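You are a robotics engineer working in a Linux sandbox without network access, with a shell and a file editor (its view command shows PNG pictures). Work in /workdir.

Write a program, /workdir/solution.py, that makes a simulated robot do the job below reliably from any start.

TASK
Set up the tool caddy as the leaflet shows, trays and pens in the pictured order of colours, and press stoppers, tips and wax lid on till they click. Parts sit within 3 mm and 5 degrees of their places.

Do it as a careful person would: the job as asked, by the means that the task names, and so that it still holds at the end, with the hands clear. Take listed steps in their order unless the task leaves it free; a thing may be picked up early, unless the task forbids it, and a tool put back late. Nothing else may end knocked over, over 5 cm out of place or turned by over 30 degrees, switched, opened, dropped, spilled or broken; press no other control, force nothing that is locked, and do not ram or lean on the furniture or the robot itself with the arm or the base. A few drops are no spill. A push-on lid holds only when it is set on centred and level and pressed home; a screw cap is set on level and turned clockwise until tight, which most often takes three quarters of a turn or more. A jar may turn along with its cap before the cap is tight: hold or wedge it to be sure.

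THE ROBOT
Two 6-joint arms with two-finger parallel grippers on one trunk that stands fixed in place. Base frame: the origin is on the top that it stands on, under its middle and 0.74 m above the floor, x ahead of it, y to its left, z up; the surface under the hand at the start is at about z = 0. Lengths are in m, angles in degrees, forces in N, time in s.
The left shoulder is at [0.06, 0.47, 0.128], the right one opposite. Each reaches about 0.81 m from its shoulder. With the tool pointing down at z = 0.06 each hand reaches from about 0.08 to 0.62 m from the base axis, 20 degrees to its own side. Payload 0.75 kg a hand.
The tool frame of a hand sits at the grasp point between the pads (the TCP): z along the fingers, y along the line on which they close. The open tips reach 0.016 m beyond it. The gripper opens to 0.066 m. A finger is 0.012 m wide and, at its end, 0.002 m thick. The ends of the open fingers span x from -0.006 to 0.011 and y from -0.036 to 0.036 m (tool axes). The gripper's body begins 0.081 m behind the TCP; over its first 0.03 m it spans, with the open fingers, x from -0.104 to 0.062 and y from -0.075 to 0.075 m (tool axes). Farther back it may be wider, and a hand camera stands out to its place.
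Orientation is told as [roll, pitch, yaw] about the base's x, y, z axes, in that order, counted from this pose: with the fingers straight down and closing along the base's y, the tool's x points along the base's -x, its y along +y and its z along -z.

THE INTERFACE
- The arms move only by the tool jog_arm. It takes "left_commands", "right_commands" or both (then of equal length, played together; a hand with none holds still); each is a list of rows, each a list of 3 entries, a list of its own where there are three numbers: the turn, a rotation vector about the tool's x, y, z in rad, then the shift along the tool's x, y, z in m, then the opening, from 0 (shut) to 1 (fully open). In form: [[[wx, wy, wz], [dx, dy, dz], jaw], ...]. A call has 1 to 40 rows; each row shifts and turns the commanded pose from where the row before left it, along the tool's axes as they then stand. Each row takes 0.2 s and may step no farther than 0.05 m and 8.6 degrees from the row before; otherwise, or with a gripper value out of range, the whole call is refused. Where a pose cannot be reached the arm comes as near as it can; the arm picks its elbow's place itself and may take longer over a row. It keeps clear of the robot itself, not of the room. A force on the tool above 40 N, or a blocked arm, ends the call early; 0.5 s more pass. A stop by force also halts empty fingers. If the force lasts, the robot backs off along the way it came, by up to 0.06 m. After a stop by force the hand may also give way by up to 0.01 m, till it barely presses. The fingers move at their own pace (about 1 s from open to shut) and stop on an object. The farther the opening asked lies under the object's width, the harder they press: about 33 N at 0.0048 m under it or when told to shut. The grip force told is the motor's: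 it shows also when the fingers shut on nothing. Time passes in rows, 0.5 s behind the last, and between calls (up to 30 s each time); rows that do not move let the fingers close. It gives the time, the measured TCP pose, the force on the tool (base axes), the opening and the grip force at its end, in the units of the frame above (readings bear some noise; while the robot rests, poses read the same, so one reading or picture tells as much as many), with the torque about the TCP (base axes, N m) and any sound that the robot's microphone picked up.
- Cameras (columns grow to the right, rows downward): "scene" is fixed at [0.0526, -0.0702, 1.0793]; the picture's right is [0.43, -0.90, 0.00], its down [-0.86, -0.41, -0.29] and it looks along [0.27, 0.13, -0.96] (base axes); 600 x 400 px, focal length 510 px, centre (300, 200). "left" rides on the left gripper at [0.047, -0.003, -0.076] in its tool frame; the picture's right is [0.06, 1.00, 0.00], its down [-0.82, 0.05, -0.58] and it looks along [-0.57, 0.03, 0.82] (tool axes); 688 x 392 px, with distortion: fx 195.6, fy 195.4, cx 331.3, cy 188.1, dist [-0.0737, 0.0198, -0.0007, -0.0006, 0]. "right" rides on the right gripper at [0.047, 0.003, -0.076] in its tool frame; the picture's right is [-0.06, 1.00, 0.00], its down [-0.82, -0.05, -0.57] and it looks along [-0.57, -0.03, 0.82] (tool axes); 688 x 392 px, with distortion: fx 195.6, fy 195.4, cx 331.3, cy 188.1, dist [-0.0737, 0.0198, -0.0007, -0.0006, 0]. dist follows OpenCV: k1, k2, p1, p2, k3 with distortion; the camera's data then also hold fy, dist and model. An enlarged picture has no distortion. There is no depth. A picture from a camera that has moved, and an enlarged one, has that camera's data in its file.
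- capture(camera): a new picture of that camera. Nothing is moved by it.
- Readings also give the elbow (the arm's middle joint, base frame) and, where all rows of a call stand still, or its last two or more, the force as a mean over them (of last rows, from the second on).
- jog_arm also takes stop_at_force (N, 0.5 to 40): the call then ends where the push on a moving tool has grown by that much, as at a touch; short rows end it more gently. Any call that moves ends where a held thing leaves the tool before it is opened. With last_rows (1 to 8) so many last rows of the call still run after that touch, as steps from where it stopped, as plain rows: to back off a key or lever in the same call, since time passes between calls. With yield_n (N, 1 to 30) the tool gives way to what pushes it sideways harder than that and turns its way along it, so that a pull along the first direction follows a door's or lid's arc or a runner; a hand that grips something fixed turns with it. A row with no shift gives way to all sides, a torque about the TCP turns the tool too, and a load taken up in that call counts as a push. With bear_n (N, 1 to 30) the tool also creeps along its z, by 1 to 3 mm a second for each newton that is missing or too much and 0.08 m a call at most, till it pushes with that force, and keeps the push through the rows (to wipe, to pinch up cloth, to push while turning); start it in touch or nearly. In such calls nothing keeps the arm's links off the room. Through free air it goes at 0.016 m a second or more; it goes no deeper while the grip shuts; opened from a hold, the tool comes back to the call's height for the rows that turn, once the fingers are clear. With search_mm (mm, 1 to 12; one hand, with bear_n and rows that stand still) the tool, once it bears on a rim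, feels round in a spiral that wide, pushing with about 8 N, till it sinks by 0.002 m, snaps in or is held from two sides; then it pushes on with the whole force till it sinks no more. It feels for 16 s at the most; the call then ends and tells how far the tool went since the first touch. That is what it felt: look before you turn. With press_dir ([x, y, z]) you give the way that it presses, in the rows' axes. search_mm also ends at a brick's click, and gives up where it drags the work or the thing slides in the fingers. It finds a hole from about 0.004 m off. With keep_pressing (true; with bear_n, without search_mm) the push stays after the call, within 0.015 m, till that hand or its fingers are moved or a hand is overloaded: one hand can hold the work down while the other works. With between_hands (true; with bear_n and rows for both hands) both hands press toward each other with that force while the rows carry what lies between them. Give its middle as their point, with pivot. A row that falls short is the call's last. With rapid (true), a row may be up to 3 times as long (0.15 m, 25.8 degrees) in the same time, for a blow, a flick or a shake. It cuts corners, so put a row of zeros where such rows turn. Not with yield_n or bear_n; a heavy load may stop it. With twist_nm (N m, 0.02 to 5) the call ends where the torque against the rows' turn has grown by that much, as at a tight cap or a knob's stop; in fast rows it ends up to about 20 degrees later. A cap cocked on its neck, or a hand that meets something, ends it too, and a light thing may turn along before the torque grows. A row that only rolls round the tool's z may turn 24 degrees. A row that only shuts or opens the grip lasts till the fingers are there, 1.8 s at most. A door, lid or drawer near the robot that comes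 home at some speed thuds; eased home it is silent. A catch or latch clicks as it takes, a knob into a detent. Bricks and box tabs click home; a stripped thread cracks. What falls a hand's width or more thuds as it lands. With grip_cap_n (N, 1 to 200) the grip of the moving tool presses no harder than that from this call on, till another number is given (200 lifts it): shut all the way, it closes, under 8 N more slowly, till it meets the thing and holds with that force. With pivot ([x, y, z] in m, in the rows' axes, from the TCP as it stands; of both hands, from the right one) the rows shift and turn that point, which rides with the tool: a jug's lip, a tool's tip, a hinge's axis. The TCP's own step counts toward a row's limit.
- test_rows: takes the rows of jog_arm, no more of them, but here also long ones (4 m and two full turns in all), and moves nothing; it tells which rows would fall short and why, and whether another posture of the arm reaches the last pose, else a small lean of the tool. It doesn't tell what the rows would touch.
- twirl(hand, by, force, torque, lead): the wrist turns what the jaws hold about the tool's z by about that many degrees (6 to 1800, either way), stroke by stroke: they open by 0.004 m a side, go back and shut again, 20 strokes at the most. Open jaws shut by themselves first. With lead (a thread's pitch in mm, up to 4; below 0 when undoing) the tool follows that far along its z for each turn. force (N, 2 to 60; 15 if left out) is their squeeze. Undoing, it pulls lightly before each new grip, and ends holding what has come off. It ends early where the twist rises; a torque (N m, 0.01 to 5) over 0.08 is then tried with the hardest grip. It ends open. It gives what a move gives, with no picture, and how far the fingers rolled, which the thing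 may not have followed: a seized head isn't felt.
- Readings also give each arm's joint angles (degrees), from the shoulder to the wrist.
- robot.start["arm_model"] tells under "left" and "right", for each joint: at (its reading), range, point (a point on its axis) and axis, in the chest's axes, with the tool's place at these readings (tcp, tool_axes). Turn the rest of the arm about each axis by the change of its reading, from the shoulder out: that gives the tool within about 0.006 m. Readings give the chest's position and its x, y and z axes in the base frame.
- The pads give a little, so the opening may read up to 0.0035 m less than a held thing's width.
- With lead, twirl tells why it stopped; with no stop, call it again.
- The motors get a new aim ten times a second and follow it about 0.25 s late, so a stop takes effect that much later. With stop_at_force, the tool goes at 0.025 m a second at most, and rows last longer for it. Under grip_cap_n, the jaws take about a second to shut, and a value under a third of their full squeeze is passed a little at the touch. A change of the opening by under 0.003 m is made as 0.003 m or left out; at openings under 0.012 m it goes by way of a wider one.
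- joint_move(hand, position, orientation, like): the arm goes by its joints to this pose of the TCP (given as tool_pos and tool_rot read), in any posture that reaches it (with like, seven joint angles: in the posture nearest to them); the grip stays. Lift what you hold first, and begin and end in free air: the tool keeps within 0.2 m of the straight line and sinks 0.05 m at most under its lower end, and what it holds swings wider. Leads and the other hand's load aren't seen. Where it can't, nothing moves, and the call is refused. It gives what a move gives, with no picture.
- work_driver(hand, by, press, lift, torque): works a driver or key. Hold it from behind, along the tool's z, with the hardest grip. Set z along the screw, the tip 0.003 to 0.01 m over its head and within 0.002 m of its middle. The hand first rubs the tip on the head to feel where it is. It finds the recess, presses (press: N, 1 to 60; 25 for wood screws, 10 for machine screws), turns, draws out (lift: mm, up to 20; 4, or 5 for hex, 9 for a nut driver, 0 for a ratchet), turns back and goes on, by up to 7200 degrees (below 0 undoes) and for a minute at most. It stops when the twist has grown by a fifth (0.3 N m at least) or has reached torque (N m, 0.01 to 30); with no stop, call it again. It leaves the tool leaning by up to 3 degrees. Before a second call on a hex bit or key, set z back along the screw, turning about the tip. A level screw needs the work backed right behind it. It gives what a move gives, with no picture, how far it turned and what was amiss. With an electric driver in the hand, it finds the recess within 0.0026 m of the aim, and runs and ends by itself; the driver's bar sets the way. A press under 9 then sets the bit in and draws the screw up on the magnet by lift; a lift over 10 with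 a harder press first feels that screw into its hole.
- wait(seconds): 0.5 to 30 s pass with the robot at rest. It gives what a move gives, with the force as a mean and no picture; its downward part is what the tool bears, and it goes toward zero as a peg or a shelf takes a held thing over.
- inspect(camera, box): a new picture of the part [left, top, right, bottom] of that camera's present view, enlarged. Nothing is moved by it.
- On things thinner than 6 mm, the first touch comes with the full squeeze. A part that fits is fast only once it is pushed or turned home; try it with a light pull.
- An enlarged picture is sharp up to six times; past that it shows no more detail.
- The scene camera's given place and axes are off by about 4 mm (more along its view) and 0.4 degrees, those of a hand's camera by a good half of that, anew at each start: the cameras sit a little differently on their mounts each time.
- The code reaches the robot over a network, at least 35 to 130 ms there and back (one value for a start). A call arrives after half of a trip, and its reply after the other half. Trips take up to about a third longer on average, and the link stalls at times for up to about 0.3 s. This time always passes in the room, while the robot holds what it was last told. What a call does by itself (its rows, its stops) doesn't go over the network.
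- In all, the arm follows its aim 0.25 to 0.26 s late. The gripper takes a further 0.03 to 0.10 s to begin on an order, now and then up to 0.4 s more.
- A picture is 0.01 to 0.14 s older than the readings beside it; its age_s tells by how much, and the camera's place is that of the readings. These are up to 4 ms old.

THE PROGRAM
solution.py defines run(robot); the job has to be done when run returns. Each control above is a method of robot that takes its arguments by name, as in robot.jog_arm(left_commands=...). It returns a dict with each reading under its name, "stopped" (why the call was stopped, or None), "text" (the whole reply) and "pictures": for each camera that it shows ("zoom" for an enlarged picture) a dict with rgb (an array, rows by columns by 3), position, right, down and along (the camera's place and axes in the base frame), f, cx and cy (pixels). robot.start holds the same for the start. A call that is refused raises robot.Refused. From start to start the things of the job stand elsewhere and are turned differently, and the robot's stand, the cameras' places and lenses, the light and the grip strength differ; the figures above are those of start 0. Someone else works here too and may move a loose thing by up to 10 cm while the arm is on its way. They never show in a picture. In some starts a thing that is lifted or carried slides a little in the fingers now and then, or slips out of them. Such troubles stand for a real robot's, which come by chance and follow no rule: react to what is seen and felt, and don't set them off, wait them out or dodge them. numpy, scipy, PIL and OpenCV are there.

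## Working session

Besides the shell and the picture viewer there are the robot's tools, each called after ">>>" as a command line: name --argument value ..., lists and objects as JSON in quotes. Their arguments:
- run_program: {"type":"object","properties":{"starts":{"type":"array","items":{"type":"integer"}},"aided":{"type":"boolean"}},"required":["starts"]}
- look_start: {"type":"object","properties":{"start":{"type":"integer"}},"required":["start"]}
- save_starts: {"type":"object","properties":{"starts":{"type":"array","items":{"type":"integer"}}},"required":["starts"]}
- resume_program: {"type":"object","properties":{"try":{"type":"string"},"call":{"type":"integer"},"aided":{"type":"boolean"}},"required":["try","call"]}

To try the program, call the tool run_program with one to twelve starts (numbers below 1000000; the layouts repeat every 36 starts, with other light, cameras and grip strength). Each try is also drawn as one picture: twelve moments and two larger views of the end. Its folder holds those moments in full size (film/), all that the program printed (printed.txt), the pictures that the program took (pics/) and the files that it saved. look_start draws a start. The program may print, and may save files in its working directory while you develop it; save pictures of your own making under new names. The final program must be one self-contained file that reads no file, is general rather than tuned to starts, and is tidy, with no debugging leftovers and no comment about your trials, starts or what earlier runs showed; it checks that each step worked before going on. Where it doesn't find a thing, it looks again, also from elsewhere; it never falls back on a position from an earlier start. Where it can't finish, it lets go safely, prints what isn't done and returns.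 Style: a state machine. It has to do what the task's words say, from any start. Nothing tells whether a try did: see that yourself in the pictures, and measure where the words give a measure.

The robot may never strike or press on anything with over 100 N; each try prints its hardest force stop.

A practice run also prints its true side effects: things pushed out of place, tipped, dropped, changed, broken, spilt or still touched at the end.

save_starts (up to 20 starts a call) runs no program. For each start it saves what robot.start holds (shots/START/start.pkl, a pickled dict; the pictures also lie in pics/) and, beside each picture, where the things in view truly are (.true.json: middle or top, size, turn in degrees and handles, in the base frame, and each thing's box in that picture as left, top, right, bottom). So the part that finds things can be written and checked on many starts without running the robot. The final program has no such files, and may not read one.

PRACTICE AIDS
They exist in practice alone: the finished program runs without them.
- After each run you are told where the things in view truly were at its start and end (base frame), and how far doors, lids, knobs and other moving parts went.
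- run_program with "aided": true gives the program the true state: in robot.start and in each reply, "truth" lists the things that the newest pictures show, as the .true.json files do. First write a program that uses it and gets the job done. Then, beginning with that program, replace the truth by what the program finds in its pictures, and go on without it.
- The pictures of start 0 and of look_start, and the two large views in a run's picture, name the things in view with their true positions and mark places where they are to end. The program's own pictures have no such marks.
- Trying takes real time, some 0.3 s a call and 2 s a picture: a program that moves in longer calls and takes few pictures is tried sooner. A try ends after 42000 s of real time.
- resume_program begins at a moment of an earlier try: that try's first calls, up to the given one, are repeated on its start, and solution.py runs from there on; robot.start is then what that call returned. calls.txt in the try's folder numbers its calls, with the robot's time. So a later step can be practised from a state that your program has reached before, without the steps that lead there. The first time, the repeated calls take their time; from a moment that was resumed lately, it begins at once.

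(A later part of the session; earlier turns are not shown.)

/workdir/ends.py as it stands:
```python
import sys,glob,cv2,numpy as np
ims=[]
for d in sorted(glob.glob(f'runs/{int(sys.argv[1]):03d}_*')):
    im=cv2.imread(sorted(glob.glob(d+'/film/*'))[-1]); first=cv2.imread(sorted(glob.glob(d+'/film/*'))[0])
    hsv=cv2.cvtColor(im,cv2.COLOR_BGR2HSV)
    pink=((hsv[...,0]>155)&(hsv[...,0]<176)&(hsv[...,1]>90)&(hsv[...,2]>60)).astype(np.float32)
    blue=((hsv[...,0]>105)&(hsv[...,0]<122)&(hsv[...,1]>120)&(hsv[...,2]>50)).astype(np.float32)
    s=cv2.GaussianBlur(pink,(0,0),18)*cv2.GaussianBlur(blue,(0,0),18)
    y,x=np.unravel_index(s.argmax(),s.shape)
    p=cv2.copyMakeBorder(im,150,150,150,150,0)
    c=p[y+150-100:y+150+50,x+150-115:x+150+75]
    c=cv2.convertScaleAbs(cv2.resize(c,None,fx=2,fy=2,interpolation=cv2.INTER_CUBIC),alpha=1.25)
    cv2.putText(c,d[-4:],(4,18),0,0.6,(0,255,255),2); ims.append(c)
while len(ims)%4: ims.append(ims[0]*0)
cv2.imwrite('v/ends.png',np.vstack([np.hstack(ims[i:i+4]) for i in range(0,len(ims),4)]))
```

>>> run_program --starts '[5170,5392,5429,5466,5503,5540,5577,5614,5651,5688,5725,5762]'

```text
start 5170: the program ran to its end; ended at 1062 s after 657 calls; force stops 0; side effects: none; picture: runs/072_start5170/film.png
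truly, at the start (base frame, m): tool caddy middle [0.345, -0.023, 0.017], turned -93.0 degrees; spouted tray middle [0.324, 0.259, 0.009], turned -93.0 degrees; spouted tray middle [0.191, 0.059, 0.009], turned -138.0 degrees; spouted tray middle [0.156, 0.324, 0.009], turned 85.0 degrees; spouted tray middle [0.257, 0.176, 0.009], turned -114.0 degrees; resin pen middle [0.361, -0.376, 0.019], turned -69.0 degrees; resin pen middle [0.326, -0.284, 0.019], turned -69.0 degrees; resin pen middle [0.344, -0.331, 0.019], turned -69.0 degrees; wax pot middle [0.102, -0.02, 0.011], turned 153.0 degrees; spout stopper middle [0.21, -0.028, 0.005], turned 95.0 degrees; spout stopper middle [0.162, 0.239, 0.005], turned -20.0 degrees; spout stopper middle [0.443, 0.358, 0.005], turned 13.0 degrees; spout stopper middle [0.436, 0.197, 0.005], turned -81.0 degrees; placer tip middle [0.313, -0.221, 0.007], turned -52.0 degrees; placer tip middle [0.189, -0.29, 0.007], turned 176.0 degrees; placer tip middle [0.51, -0.27, 0.007], turned -176.0 degrees
truly, at the end (base frame, m): tool caddy middle [0.345, -0.023, 0.017], turned -93.0 degrees; spouted tray middle [0.324, 0.074, 0.021], turned -93.0 degrees; spouted tray middle [0.321, 0.01, 0.021], turned -93.0 degrees; spouted tray middle [0.318, -0.054, 0.021], turned -92.0 degrees; spouted tray middle [0.315, -0.119, 0.021], turned -92.0 degrees; resin pen middle [0.408, 0.07, 0.068], turned 113.0 degrees; resin pen middle [0.405, 0.009, 0.068], turned 69.0 degrees; resin pen middle [0.402, -0.05, 0.068], turned 164.0 degrees; wax pot middle [0.399, -0.121, 0.023], turned -150.0 degrees; spout stopper middle [0.358, 0.008, 0.029], turned 87.0 degrees; spout stopper middle [0.361, 0.072, 0.029], turned 87.0 degrees; spout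 stopper middle [0.352, -0.12, 0.029], turned 87.0 degrees; spout stopper middle [0.355, -0.056, 0.029], turned 88.0 degrees; placer tip middle [0.408, 0.07, 0.129], turned -93.0 degrees; placer tip middle [0.405, 0.009, 0.129], turned -93.0 degrees; placer tip middle [0.402, -0.05, 0.129], turned -92.0 degrees
The caddy is set up.

start 5392: the program ran to its end; ended at 1001 s after 628 calls; force stops 0; side effects: none; picture: runs/072_start5392/film.png
truly, at the start (base frame, m): tool caddy middle [0.271, -0.004, 0.017], turned -90.0 degrees; spouted tray middle [0.323, 0.267, 0.009], turned 21.0 degrees; spouted tray middle [0.407, 0.093, 0.009], turned 176.0 degrees; spouted tray middle [0.365, 0.45, 0.009], turned 114.0 degrees; spouted tray middle [0.478, 0.286, 0.009], turned 34.0 degrees; resin pen middle [0.232, -0.362, 0.019], turned -84.0 degrees; resin pen middle [0.222, -0.264, 0.019], turned -84.0 degrees; resin pen middle [0.227, -0.314, 0.019], turned -84.0 degrees; wax pot middle [0.414, -0.112, 0.011], turned 116.0 degrees; spout stopper middle [0.423, -0.049, 0.005], turned -61.0 degrees; spout stopper middle [0.036, 0.135, 0.005], turned -176.0 degrees; spout stopper middle [0.116, 0.256, 0.005], turned 41.0 degrees; spout stopper middle [0.306, 0.167, 0.005], turned -42.0 degrees; placer tip middle [0.373, -0.184, 0.007], turned -23.0 degrees; placer tip middle [0.388, -0.286, 0.007], turned 69.0 degrees; placer tip middle [0.362, -0.408, 0.007], turned 157.0 degrees
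truly, at the end (base frame, m): tool caddy middle [0.271, -0.004, 0.017], turned -90.0 degrees; spouted tray middle [0.244, 0.092, 0.021], turned -90.0 degrees; spouted tray middle [0.245, 0.029, 0.021], turned -90.0 degrees; spouted tray middle [0.245, -0.036, 0.021], turned -90.0 degrees; spouted tray middle [0.245, -0.1, 0.021], turned -90.0 degrees; resin pen middle [0.328, 0.092, 0.068], turned -160.0 degrees; resin pen middle [0.329, 0.033, 0.068], turned 87.0 degrees; resin pen middle [0.329, -0.027, 0.068], turned 75.0 degrees; wax pot middle [0.329, -0.099, 0.023], turned 35.0 degrees; spout stopper middle [0.282, 0.029, 0.029], turned 90.0 degrees; spout stopper middle [0.282, -0.036, 0.029], turned 90.0 degrees; spout stopper middle [0.282, -0.1, 0.029], turned 90.0 degrees; spout stopper middle [0.281, 0.092, 0.029], turned 90.0 degrees; placer tip middle [0.329, -0.027, 0.129], turned -90.0 degrees; placer tip middle [0.329, 0.033, 0.129], turned -88.0 degrees; placer tip middle [0.328, 0.092, 0.129], turned -90.0 degrees
The caddy is set up.

start 5429: the program ran to its end; ended at 1003 s after 615 calls; force stops 0; side effects: none; picture: runs/072_start5429/film.png
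truly, at the start (base frame, m): tool caddy middle [0.311, 0.01, 0.017], turned 178.0 degrees; spouted tray middle [0.539, 0.277, 0.009], turned 60.0 degrees; spouted tray middle [0.411, 0.163, 0.009], turned -73.0 degrees; spouted tray middle [0.296, 0.377, 0.009], turned 11.0 degrees; spouted tray middle [0.245, 0.208, 0.009], turned -176.0 degrees; resin pen middle [0.27, -0.316, 0.019], turned -94.0 degrees; resin pen middle [0.276, -0.218, 0.019], turned -94.0 degrees; resin pen middle [0.273, -0.268, 0.019], turned -94.0 degrees; wax pot middle [0.194, -0.157, 0.011], turned -26.0 degrees; spout stopper middle [0.182, 0.197, 0.005], turned 58.0 degrees; spout stopper middle [0.39, 0.36, 0.005], turned 52.0 degrees; spout stopper middle [0.211, 0.379, 0.005], turned 154.0 degrees; spout stopper middle [0.302, 0.167, 0.005], turned -168.0 degrees; placer tip middle [0.49, -0.071, 0.007], turned -55.0 degrees; placer tip middle [0.485, -0.21, 0.007], turned -84.0 degrees; placer tip middle [0.201, -0.38, 0.007], turned -156.0 degrees
truly, at the end (base frame, m): tool caddy middle [0.312, 0.01, 0.017], turned 178.0 degrees; spouted tray middle [0.408, 0.031, 0.021], turned 178.0 degrees; spouted tray middle [0.344, 0.034, 0.021], turned 178.0 degrees; spouted tray middle [0.281, 0.037, 0.021], turned 178.0 degrees; spouted tray middle [0.217, 0.039, 0.021], turned 177.0 degrees; resin pen middle [0.405, -0.052, 0.068], turned 55.0 degrees; resin pen middle [0.345, -0.05, 0.068], turned 70.0 degrees; resin pen middle [0.285, -0.048, 0.068], turned 36.0 degrees; wax pot middle [0.213, -0.045, 0.023], turned 166.0 degrees; spout stopper middle [0.279, 0.0, 0.029], turned -2.0 degrees; spout stopper middle [0.343, -0.003, 0.029], turned -2.0 degrees; spout stopper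 middle [0.215, 0.002, 0.029], turned -3.0 degrees; spout stopper middle [0.407, -0.006, 0.029], turned -3.0 degrees; placer tip middle [0.345, -0.05, 0.129], turned -3.0 degrees; placer tip middle [0.405, -0.052, 0.129], turned 177.0 degrees; placer tip middle [0.285, -0.048, 0.129], turned -2.0 degrees
The caddy is set up.

start 5466: the program ran to its end; ended at 1056 s after 658 calls; force stops 0; side effects: none; picture: runs/072_start5466/film.png
truly, at the start (base frame, m): tool caddy middle [0.374, -0.029, 0.017], turned 96.0 degrees; spouted tray middle [0.558, 0.321, 0.009], turned 24.0 degrees; spouted tray middle [0.291, 0.22, 0.009], turned 72.0 degrees; spouted tray middle [0.232, 0.329, 0.009], turned -86.0 degrees; spouted tray middle [0.155, 0.093, 0.009], turned 27.0 degrees; resin pen middle [0.277, -0.389, 0.019], turned -99.0 degrees; resin pen middle [0.293, -0.293, 0.019], turned -99.0 degrees; resin pen middle [0.285, -0.342, 0.019], turned -99.0 degrees; wax pot middle [0.192, -0.104, 0.011], turned -60.0 degrees; spout stopper middle [0.23, 0.061, 0.005], turned 134.0 degrees; spout stopper middle [0.401, 0.388, 0.005], turned -102.0 degrees; spout stopper middle [0.207, 0.216, 0.005], turned -43.0 degrees; spout stopper middle [0.277, 0.397, 0.005], turned -105.0 degrees; placer tip middle [0.236, 0.006, 0.007], turned -46.0 degrees; placer tip middle [0.119, -0.257, 0.007], turned 177.0 degrees; placer tip middle [0.574, -0.289, 0.007], turned -93.0 degrees
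truly, at the end (base frame, m): tool caddy middle [0.374, -0.028, 0.017], turned 96.0 degrees; spouted tray middle [0.41, -0.121, 0.021], turned 96.0 degrees; spouted tray middle [0.402, -0.058, 0.021], turned 96.0 degrees; spouted tray middle [0.396, 0.006, 0.021], turned 96.0 degrees; spouted tray middle [0.391, 0.069, 0.021], turned 96.0 degrees; resin pen middle [0.325, -0.13, 0.068], turned 87.0 degrees; resin pen middle [0.32, -0.07, 0.068], turned 113.0 degrees; resin pen middle [0.314, -0.01, 0.068], turned 106.0 degrees; wax pot middle [0.307, 0.061, 0.023], turned 114.0 degrees; spout stopper middle [0.373, -0.125, 0.029], turned 96.0 degrees; spout stopper middle [0.354, 0.065, 0.029], turned 96.0 degrees; spout stopper middle [0.366, -0.062, 0.029], turned 96.0 degrees; spout stopper middle [0.359, 0.002, 0.029], turned 96.0 degrees; placer tip middle [0.314, -0.01, 0.129], turned -85.0 degrees; placer tip middle [0.32, -0.07, 0.129], turned -85.0 degrees; placer tip middle [0.325, -0.13, 0.129], turned -85.0 degrees
The caddy is set up.

start 5503: the program ran to its end; ended at 1026 s after 602 calls; force stops 0; side effects: none; picture: runs/072_start5503/film.png
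truly, at the start (base frame, m): tool caddy middle [0.4, 0.008, 0.017], turned -88.0 degrees; spouted tray middle [0.231, 0.069, 0.009], turned -106.0 degrees; spouted tray middle [0.416, 0.305, 0.009], turned 143.0 degrees; spouted tray middle [0.549, 0.316, 0.009], turned -87.0 degrees; spouted tray middle [0.301, 0.442, 0.009], turned 126.0 degrees; resin pen middle [0.316, -0.393, 0.019], turned -109.0 degrees; resin pen middle [0.348, -0.3, 0.019], turned -109.0 degrees; resin pen middle [0.331, -0.347, 0.019], turned -109.0 degrees; wax pot middle [0.204, -0.004, 0.011], turned -62.0 degrees; spout stopper middle [0.246, 0.209, 0.005], turned -169.0 degrees; spout stopper middle [0.417, 0.413, 0.005], turned -14.0 degrees; spout stopper middle [0.477, 0.199, 0.005], turned 119.0 degrees; spout stopper middle [0.151, 0.16, 0.005], turned 21.0 degrees; placer tip middle [0.391, -0.193, 0.007], turned 33.0 degrees; placer tip middle [0.212, -0.376, 0.007], turned 115.0 degrees; placer tip middle [0.462, -0.357, 0.007], turned 35.0 degrees
truly, at the end (base frame, m): tool caddy middle [0.4, 0.008, 0.017], turned -88.0 degrees; spouted tray middle [0.371, 0.104, 0.021], turned -88.0 degrees; spouted tray middle [0.374, 0.04, 0.021], turned -88.0 degrees; spouted tray middle [0.376, -0.024, 0.021], turned -88.0 degrees; spouted tray middle [0.377, -0.088, 0.021], turned -88.0 degrees; resin pen middle [0.455, 0.107, 0.068], turned 126.0 degrees; resin pen middle [0.457, 0.047, 0.068], turned 171.0 degrees; resin pen middle [0.459, -0.013, 0.068], turned 99.0 degrees; wax pot middle [0.462, -0.086, 0.023], turned 92.0 degrees; spout stopper middle [0.413, -0.023, 0.029], turned 92.0 degrees; spout stopper middle [0.414, -0.087, 0.029], turned 93.0 degrees; spout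 stopper middle [0.408, 0.105, 0.029], turned 92.0 degrees; spout stopper middle [0.411, 0.041, 0.029], turned 92.0 degrees; placer tip middle [0.455, 0.107, 0.129], turned 93.0 degrees; placer tip middle [0.459, -0.013, 0.129], turned 92.0 degrees; placer tip middle [0.458, 0.047, 0.129], turned -89.0 degrees
The caddy is set up.

start 5540: the program ran to its end; ended at 984 s after 599 calls; force stops 0; side effects: none; picture: runs/072_start5540/film.png
truly, at the start (base frame, m): tool caddy middle [0.33, 0.03, 0.017], turned -90.0 degrees; spouted tray middle [0.598, 0.337, 0.009], turned 11.0 degrees; spouted tray middle [0.461, 0.041, 0.009], turned 177.0 degrees; spouted tray middle [0.461, 0.347, 0.009], turned 18.0 degrees; spouted tray middle [0.334, 0.28, 0.009], turned -107.0 degrees; resin pen middle [0.298, -0.33, 0.019], turned -85.0 degrees; resin pen middle [0.29, -0.232, 0.019], turned -85.0 degrees; resin pen middle [0.294, -0.282, 0.019], turned -85.0 degrees; wax pot middle [0.381, -0.172, 0.011], turned -25.0 degrees; spout stopper middle [0.127, 0.068, 0.005], turned 98.0 degrees; spout stopper middle [0.248, 0.301, 0.005], turned -152.0 degrees; spout stopper middle [0.436, 0.204, 0.005], turned 30.0 degrees; spout stopper middle [0.181, 0.367, 0.005], turned 156.0 degrees; placer tip middle [0.163, -0.073, 0.007], turned -52.0 degrees; placer tip middle [0.573, -0.246, 0.007], turned -135.0 degrees; placer tip middle [0.426, -0.338, 0.007], turned -104.0 degrees
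truly, at the end (base frame, m): tool caddy middle [0.33, 0.029, 0.017], turned -90.0 degrees; spouted tray middle [0.304, 0.125, 0.021], turned -90.0 degrees; spouted tray middle [0.304, 0.062, 0.021], turned -90.0 degrees; spouted tray middle [0.305, -0.003, 0.021], turned -90.0 degrees; spouted tray middle [0.304, -0.067, 0.021], turned -90.0 degrees; resin pen middle [0.388, 0.125, 0.068], turned 109.0 degrees; resin pen middle [0.388, 0.066, 0.068], turned 110.0 degrees; resin pen middle [0.389, 0.006, 0.068], turned -155.0 degrees; wax pot middle [0.389, -0.066, 0.023], turned 177.0 degrees; spout stopper middle [0.341, -0.067, 0.029], turned 90.0 degrees; spout stopper middle [0.341, 0.125, 0.029], turned 90.0 degrees; spout stopper middle [0.341, 0.062, 0.029], turned 90.0 degrees; spout stopper middle [0.342, -0.003, 0.029], turned 90.0 degrees; placer tip middle [0.389, 0.006, 0.129], turned -89.0 degrees; placer tip middle [0.388, 0.125, 0.129], turned 91.0 degrees; placer tip middle [0.388, 0.066, 0.129], turned -90.0 degrees
green tray: it has moved
The caddy is set up.

start 5577: the program ran to its end; ended at 1182 s after 723 calls; force stops 0; side effects: none; picture: runs/072_start5577/film.png
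truly, at the start (base frame, m): tool caddy middle [0.33, -0.02, 0.017], turned -90.0 degrees; spouted tray middle [0.525, 0.274, 0.009], turned -17.0 degrees; spouted tray middle [0.399, 0.174, 0.009], turned -111.0 degrees; spouted tray middle [0.146, 0.206, 0.009], turned -32.0 degrees; spouted tray middle [0.249, 0.414, 0.009], turned -42.0 degrees; resin pen middle [0.216, -0.369, 0.019], turned -56.0 degrees; resin pen middle [0.16, -0.288, 0.019], turned -56.0 degrees; resin pen middle [0.188, -0.329, 0.019], turned -56.0 degrees; wax pot middle [0.162, 0.032, 0.011], turned -168.0 degrees; spout stopper middle [0.21, -0.003, 0.005], turned 7.0 degrees; spout stopper middle [0.448, -0.026, 0.005], turned -125.0 degrees; spout stopper middle [0.402, 0.375, 0.005], turned -115.0 degrees; spout stopper middle [0.338, 0.425, 0.005], turned 49.0 degrees; placer tip middle [0.404, -0.221, 0.007], turned 161.0 degrees; placer tip middle [0.3, -0.332, 0.007], turned 19.0 degrees; placer tip middle [0.422, -0.423, 0.007], turned 1.0 degrees
truly, at the end (base frame, m): tool caddy middle [0.328, -0.02, 0.017], turned -91.0 degrees; spouted tray middle [0.303, 0.077, 0.021], turned -91.0 degrees; spouted tray middle [0.303, 0.012, 0.021], turned -91.0 degrees; spouted tray middle [0.302, -0.052, 0.021], turned -91.0 degrees; spouted tray middle [0.302, -0.115, 0.021], turned -91.0 degrees; resin pen middle [0.387, 0.075, 0.068], turned 114.0 degrees; resin pen middle [0.386, 0.015, 0.068], turned -161.0 degrees; resin pen middle [0.386, -0.045, 0.068], turned -167.0 degrees; wax pot middle [0.384, -0.117, 0.023], turned -53.0 degrees; spout stopper middle [0.34, 0.012, 0.029], turned 89.0 degrees; spout stopper middle [0.34, 0.076, 0.029], turned 89.0 degrees; spout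 stopper middle [0.339, -0.116, 0.029], turned 89.0 degrees; spout stopper middle [0.339, -0.053, 0.029], turned 89.0 degrees; placer tip middle [0.387, 0.075, 0.129], turned -90.0 degrees; placer tip middle [0.386, 0.015, 0.129], turned -90.0 degrees; placer tip middle [0.386, -0.045, 0.129], turned 88.0 degrees
The caddy is set up.

start 5614: the program ran to its end; ended at 919 s after 579 calls; force stops 0; side effects: none; picture: runs/072_start5614/film.png
truly, at the start (base frame, m): tool caddy middle [0.329, -0.013, 0.017], turned -95.0 degrees; spouted tray middle [0.126, 0.055, 0.009], turned -175.0 degrees; spouted tray middle [0.406, 0.17, 0.009], turned -94.0 degrees; spouted tray middle [0.51, 0.304, 0.009], turned -33.0 degrees; spouted tray middle [0.15, 0.204, 0.009], turned 166.0 degrees; resin pen middle [0.341, -0.385, 0.019], turned -83.0 degrees; resin pen middle [0.33, -0.288, 0.019], turned -83.0 degrees; resin pen middle [0.336, -0.337, 0.019], turned -83.0 degrees; wax pot middle [0.147, -0.179, 0.011], turned 123.0 degrees; spout stopper middle [0.358, 0.402, 0.005], turned 174.0 degrees; spout stopper middle [0.262, 0.199, 0.005], turned 65.0 degrees; spout stopper middle [0.281, 0.355, 0.005], turned -121.0 degrees; spout stopper middle [0.385, 0.242, 0.005], turned -161.0 degrees; placer tip middle [0.207, -0.098, 0.007], turned -20.0 degrees; placer tip middle [0.377, -0.439, 0.007], turned 92.0 degrees; placer tip middle [0.449, -0.327, 0.007], turned -7.0 degrees
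truly, at the end (base frame, m): tool caddy middle [0.329, -0.013, 0.017], turned -95.0 degrees; spouted tray middle [0.311, 0.085, 0.021], turned -95.0 degrees; spouted tray middle [0.306, 0.021, 0.021], turned -95.0 degrees; spouted tray middle [0.3, -0.042, 0.021], turned -94.0 degrees; spouted tray middle [0.295, -0.106, 0.021], turned -95.0 degrees; resin pen middle [0.394, 0.078, 0.068], turned 124.0 degrees; resin pen middle [0.39, 0.019, 0.068], turned 87.0 degrees; resin pen middle [0.384, -0.042, 0.068], turned 161.0 degrees; wax pot middle [0.379, -0.113, 0.023], turned 132.0 degrees; spout stopper middle [0.332, -0.108, 0.029], turned 85.0 degrees; spout stopper middle [0.337, -0.045, 0.029], turned 86.0 degrees; spout stopper middle [0.343, 0.018, 0.029], turned 85.0 degrees; spout stopper middle [0.348, 0.082, 0.029], turned 86.0 degrees; placer tip middle [0.384, -0.042, 0.129], turned -96.0 degrees; placer tip middle [0.394, 0.078, 0.129], turned -95.0 degrees; placer tip middle [0.39, 0.019, 0.129], turned -95.0 degrees
The caddy is set up.

start 5651: the program ran to its end; ended at 935 s after 576 calls; force stops 0; side effects: none; picture: runs/072_start5651/film.png
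truly, at the start (base frame, m): tool caddy middle [0.33, -0.02, 0.017], turned -90.0 degrees; spouted tray middle [0.341, 0.37, 0.009], turned 22.0 degrees; spouted tray middle [0.549, 0.23, 0.009], turned -25.0 degrees; spouted tray middle [0.467, 0.365, 0.009], turned -150.0 degrees; spouted tray middle [0.418, 0.256, 0.009], turned 112.0 degrees; resin pen middle [0.312, -0.418, 0.019], turned -94.0 degrees; resin pen middle [0.32, -0.321, 0.019], turned -94.0 degrees; resin pen middle [0.316, -0.37, 0.019], turned -94.0 degrees; wax pot middle [0.337, -0.215, 0.011], turned 34.0 degrees; spout stopper middle [0.288, 0.16, 0.005], turned 13.0 degrees; spout stopper middle [0.246, 0.261, 0.005], turned 137.0 degrees; spout stopper middle [0.353, 0.14, 0.005], turned -49.0 degrees; spout stopper middle [0.104, 0.102, 0.005], turned 68.0 degrees; placer tip middle [0.169, -0.049, 0.007], turned 169.0 degrees; placer tip middle [0.46, -0.347, 0.007], turned -121.0 degrees; placer tip middle [0.181, -0.244, 0.007], turned 38.0 degrees
truly, at the end (base frame, m): tool caddy middle [0.33, -0.02, 0.017], turned -90.0 degrees; spouted tray middle [0.305, 0.076, 0.021], turned -90.0 degrees; spouted tray middle [0.305, 0.012, 0.021], turned -90.0 degrees; spouted tray middle [0.304, -0.052, 0.021], turned -90.0 degrees; spouted tray middle [0.305, -0.116, 0.021], turned -90.0 degrees; resin pen middle [0.388, 0.076, 0.068], turned 95.0 degrees; resin pen middle [0.388, 0.017, 0.068], turned 110.0 degrees; resin pen middle [0.389, -0.044, 0.068], turned 52.0 degrees; wax pot middle [0.388, -0.116, 0.023], turned -73.0 degrees; spout stopper middle [0.342, 0.013, 0.029], turned 90.0 degrees; spout stopper middle [0.341, -0.052, 0.029], turned 90.0 degrees; spout stopper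 middle [0.342, 0.076, 0.029], turned 90.0 degrees; spout stopper middle [0.342, -0.116, 0.029], turned 90.0 degrees; placer tip middle [0.389, -0.044, 0.129], turned -91.0 degrees; placer tip middle [0.388, 0.076, 0.129], turned -91.0 degrees; placer tip middle [0.388, 0.017, 0.129], turned -90.0 degrees
The caddy is set up.

start 5688: the program ran to its end; ended at 955 s after 613 calls; force stops 0; side effects: none; picture: runs/072_start5688/film.png
truly, at the start (base frame, m): tool caddy middle [0.334, 0.006, 0.017], turned -91.0 degrees; spouted tray middle [0.258, 0.269, 0.009], turned 154.0 degrees; spouted tray middle [0.12, 0.113, 0.009], turned -9.0 degrees; spouted tray middle [0.379, 0.41, 0.009], turned 52.0 degrees; spouted tray middle [0.469, 0.205, 0.009], turned 5.0 degrees; resin pen middle [0.252, -0.351, 0.019], turned -80.0 degrees; resin pen middle [0.236, -0.255, 0.019], turned -80.0 degrees; resin pen middle [0.244, -0.304, 0.019], turned -80.0 degrees; wax pot middle [0.193, -0.163, 0.011], turned 42.0 degrees; spout stopper middle [0.385, 0.303, 0.005], turned 79.0 degrees; spout stopper middle [0.155, 0.299, 0.005], turned -133.0 degrees; spout stopper middle [0.546, 0.283, 0.005], turned -39.0 degrees; spout stopper middle [0.395, 0.175, 0.005], turned 30.0 degrees; placer tip middle [0.362, -0.171, 0.007], turned 131.0 degrees; placer tip middle [0.355, -0.292, 0.007], turned -114.0 degrees; placer tip middle [0.359, -0.443, 0.007], turned 107.0 degrees
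truly, at the end (base frame, m): tool caddy middle [0.334, 0.006, 0.017], turned -91.0 degrees; spouted tray middle [0.312, 0.102, 0.021], turned -92.0 degrees; spouted tray middle [0.31, 0.038, 0.021], turned -91.0 degrees; spouted tray middle [0.308, -0.025, 0.021], turned -91.0 degrees; spouted tray middle [0.306, -0.09, 0.021], turned -91.0 degrees; resin pen middle [0.395, 0.1, 0.068], turned 94.0 degrees; resin pen middle [0.393, 0.04, 0.068], turned -144.0 degrees; resin pen middle [0.392, -0.02, 0.068], turned 64.0 degrees; wax pot middle [0.39, -0.091, 0.023], turned -43.0 degrees; spout stopper middle [0.347, 0.037, 0.029], turned 88.0 degrees; spout stopper middle [0.349, 0.101, 0.029], turned 88.0 degrees; spout stopper middle [0.345, -0.026, 0.029], turned 89.0 degrees; spout stopper middle [0.343, -0.091, 0.029], turned 88.0 degrees; placer tip middle [0.393, 0.04, 0.129], turned -92.0 degrees; placer tip middle [0.392, -0.02, 0.129], turned -92.0 degrees; placer tip middle [0.395, 0.1, 0.129], turned -92.0 degrees
The caddy is set up.

start 5725: the program ran to its end; ended at 939 s after 581 calls; force stops 0; side effects: none; picture: runs/072_start5725/film.png
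truly, at the start (base frame, m): tool caddy middle [0.377, -0.056, 0.017], turned -99.0 degrees; spouted tray middle [0.231, 0.185, 0.009], turned -145.0 degrees; spouted tray middle [0.16, 0.319, 0.009], turned -149.0 degrees; spouted tray middle [0.38, 0.291, 0.009], turned 156.0 degrees; spouted tray middle [0.146, -0.025, 0.009], turned 82.0 degrees; resin pen middle [0.222, -0.356, 0.019], turned -52.0 degrees; resin pen middle [0.162, -0.28, 0.019], turned -52.0 degrees; resin pen middle [0.192, -0.319, 0.019], turned -52.0 degrees; spout stopper middle [0.446, 0.366, 0.005], turned -164.0 degrees; spout stopper middle [0.417, 0.209, 0.005], turned 31.0 degrees; spout stopper middle [0.31, 0.244, 0.005], turned 169.0 degrees; spout stopper middle [0.356, 0.144, 0.005], turned 145.0 degrees; placer tip middle [0.21, -0.108, 0.007], turned -48.0 degrees; placer tip middle [0.372, -0.427, 0.007], turned -1.0 degrees; placer tip middle [0.349, -0.294, 0.007], turned -134.0 degrees; wax pot lid middle [0.162, 0.048, 0.006], turned 63.0 degrees
truly, at the end (base frame, m): tool caddy middle [0.377, -0.056, 0.017], turned -99.0 degrees; spouted tray middle [0.367, 0.042, 0.021], turned -99.0 degrees; spouted tray middle [0.356, -0.02, 0.021], turned -99.0 degrees; spouted tray middle [0.346, -0.083, 0.021], turned -100.0 degrees; spouted tray middle [0.337, -0.147, 0.021], turned -99.0 degrees; resin pen middle [0.45, 0.029, 0.068], turned 97.0 degrees; resin pen middle [0.44, -0.03, 0.068], turned 95.0 degrees; resin pen middle [0.431, -0.088, 0.068], turned 84.0 degrees; wax pot middle [0.419, -0.16, 0.023], turned 52.0 degrees; spout stopper middle [0.373, -0.152, 0.029], turned 81.0 degrees; spout stopper middle [0.393, -0.025, 0.029], turned 81.0 degrees; spout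 stopper middle [0.383, -0.089, 0.029], turned 81.0 degrees; spout stopper middle [0.404, 0.036, 0.029], turned 81.0 degrees; placer tip middle [0.431, -0.088, 0.129], turned -99.0 degrees; placer tip middle [0.45, 0.029, 0.129], turned -99.0 degrees; placer tip middle [0.44, -0.03, 0.129], turned -99.0 degrees
The caddy is set up.

start 5762: the program ran to its end; ended at 1065 s after 656 calls; force stops 0; side effects: none; picture: runs/072_start5762/film.png
truly, at the start (base frame, m): tool caddy middle [0.349, -0.027, 0.017], turned -92.0 degrees; spouted tray middle [0.382, 0.427, 0.009], turned -54.0 degrees; spouted tray middle [0.219, 0.173, 0.009], turned 8.0 degrees; spouted tray middle [0.626, 0.252, 0.009], turned 124.0 degrees; spouted tray middle [0.172, 0.042, 0.009], turned -85.0 degrees; resin pen middle [0.242, -0.365, 0.019], turned -89.0 degrees; resin pen middle [0.24, -0.267, 0.019], turned -89.0 degrees; resin pen middle [0.241, -0.317, 0.019], turned -89.0 degrees; wax pot middle [0.196, -0.169, 0.011], turned -74.0 degrees; spout stopper middle [0.473, 0.225, 0.005], turned 123.0 degrees; spout stopper middle [0.295, 0.273, 0.005], turned 56.0 degrees; spout stopper middle [0.297, 0.369, 0.005], turned 62.0 degrees; spout stopper middle [0.403, 0.156, 0.005], turned -137.0 degrees; placer tip middle [0.555, -0.378, 0.007], turned -164.0 degrees; placer tip middle [0.421, -0.272, 0.007], turned -159.0 degrees; wax pot lid middle [0.449, -0.21, 0.006], turned -147.0 degrees
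truly, at the end (base frame, m): tool caddy middle [0.349, -0.027, 0.017], turned -92.0 degrees; spouted tray middle [0.327, 0.07, 0.021], turned -92.0 degrees; spouted tray middle [0.325, 0.006, 0.021], turned -92.0 degrees; spouted tray middle [0.323, -0.058, 0.021], turned -92.0 degrees; spouted tray middle [0.321, -0.122, 0.021], turned -92.0 degrees; resin pen middle [0.41, 0.068, 0.068], turned 113.0 degrees; resin pen middle [0.408, 0.008, 0.068], turned -146.0 degrees; resin pen middle [0.407, -0.052, 0.068], turned 174.0 degrees; wax pot middle [0.404, -0.125, 0.023], turned 58.0 degrees; spout stopper middle [0.364, 0.069, 0.029], turned 88.0 degrees; spout stopper middle [0.358, -0.123, 0.029], turned 88.0 degrees; spout stopper middle [0.36, -0.059, 0.029], turned 88.0 degrees; spout stopper middle [0.362, 0.005, 0.029], turned 88.0 degrees; placer tip middle [0.407, -0.052, 0.13], turned 88.0 degrees; placer tip middle [0.41, 0.068, 0.129], turned -92.0 degrees; placer tip middle [0.408, 0.008, 0.129], turned -92.0 degrees
The caddy is set up.
```

```bash
cd /workdir && python ends.py 72; df -h /workdir | tail -1
```

```text
/dev/vda        252G   25G   57G  31% /
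```

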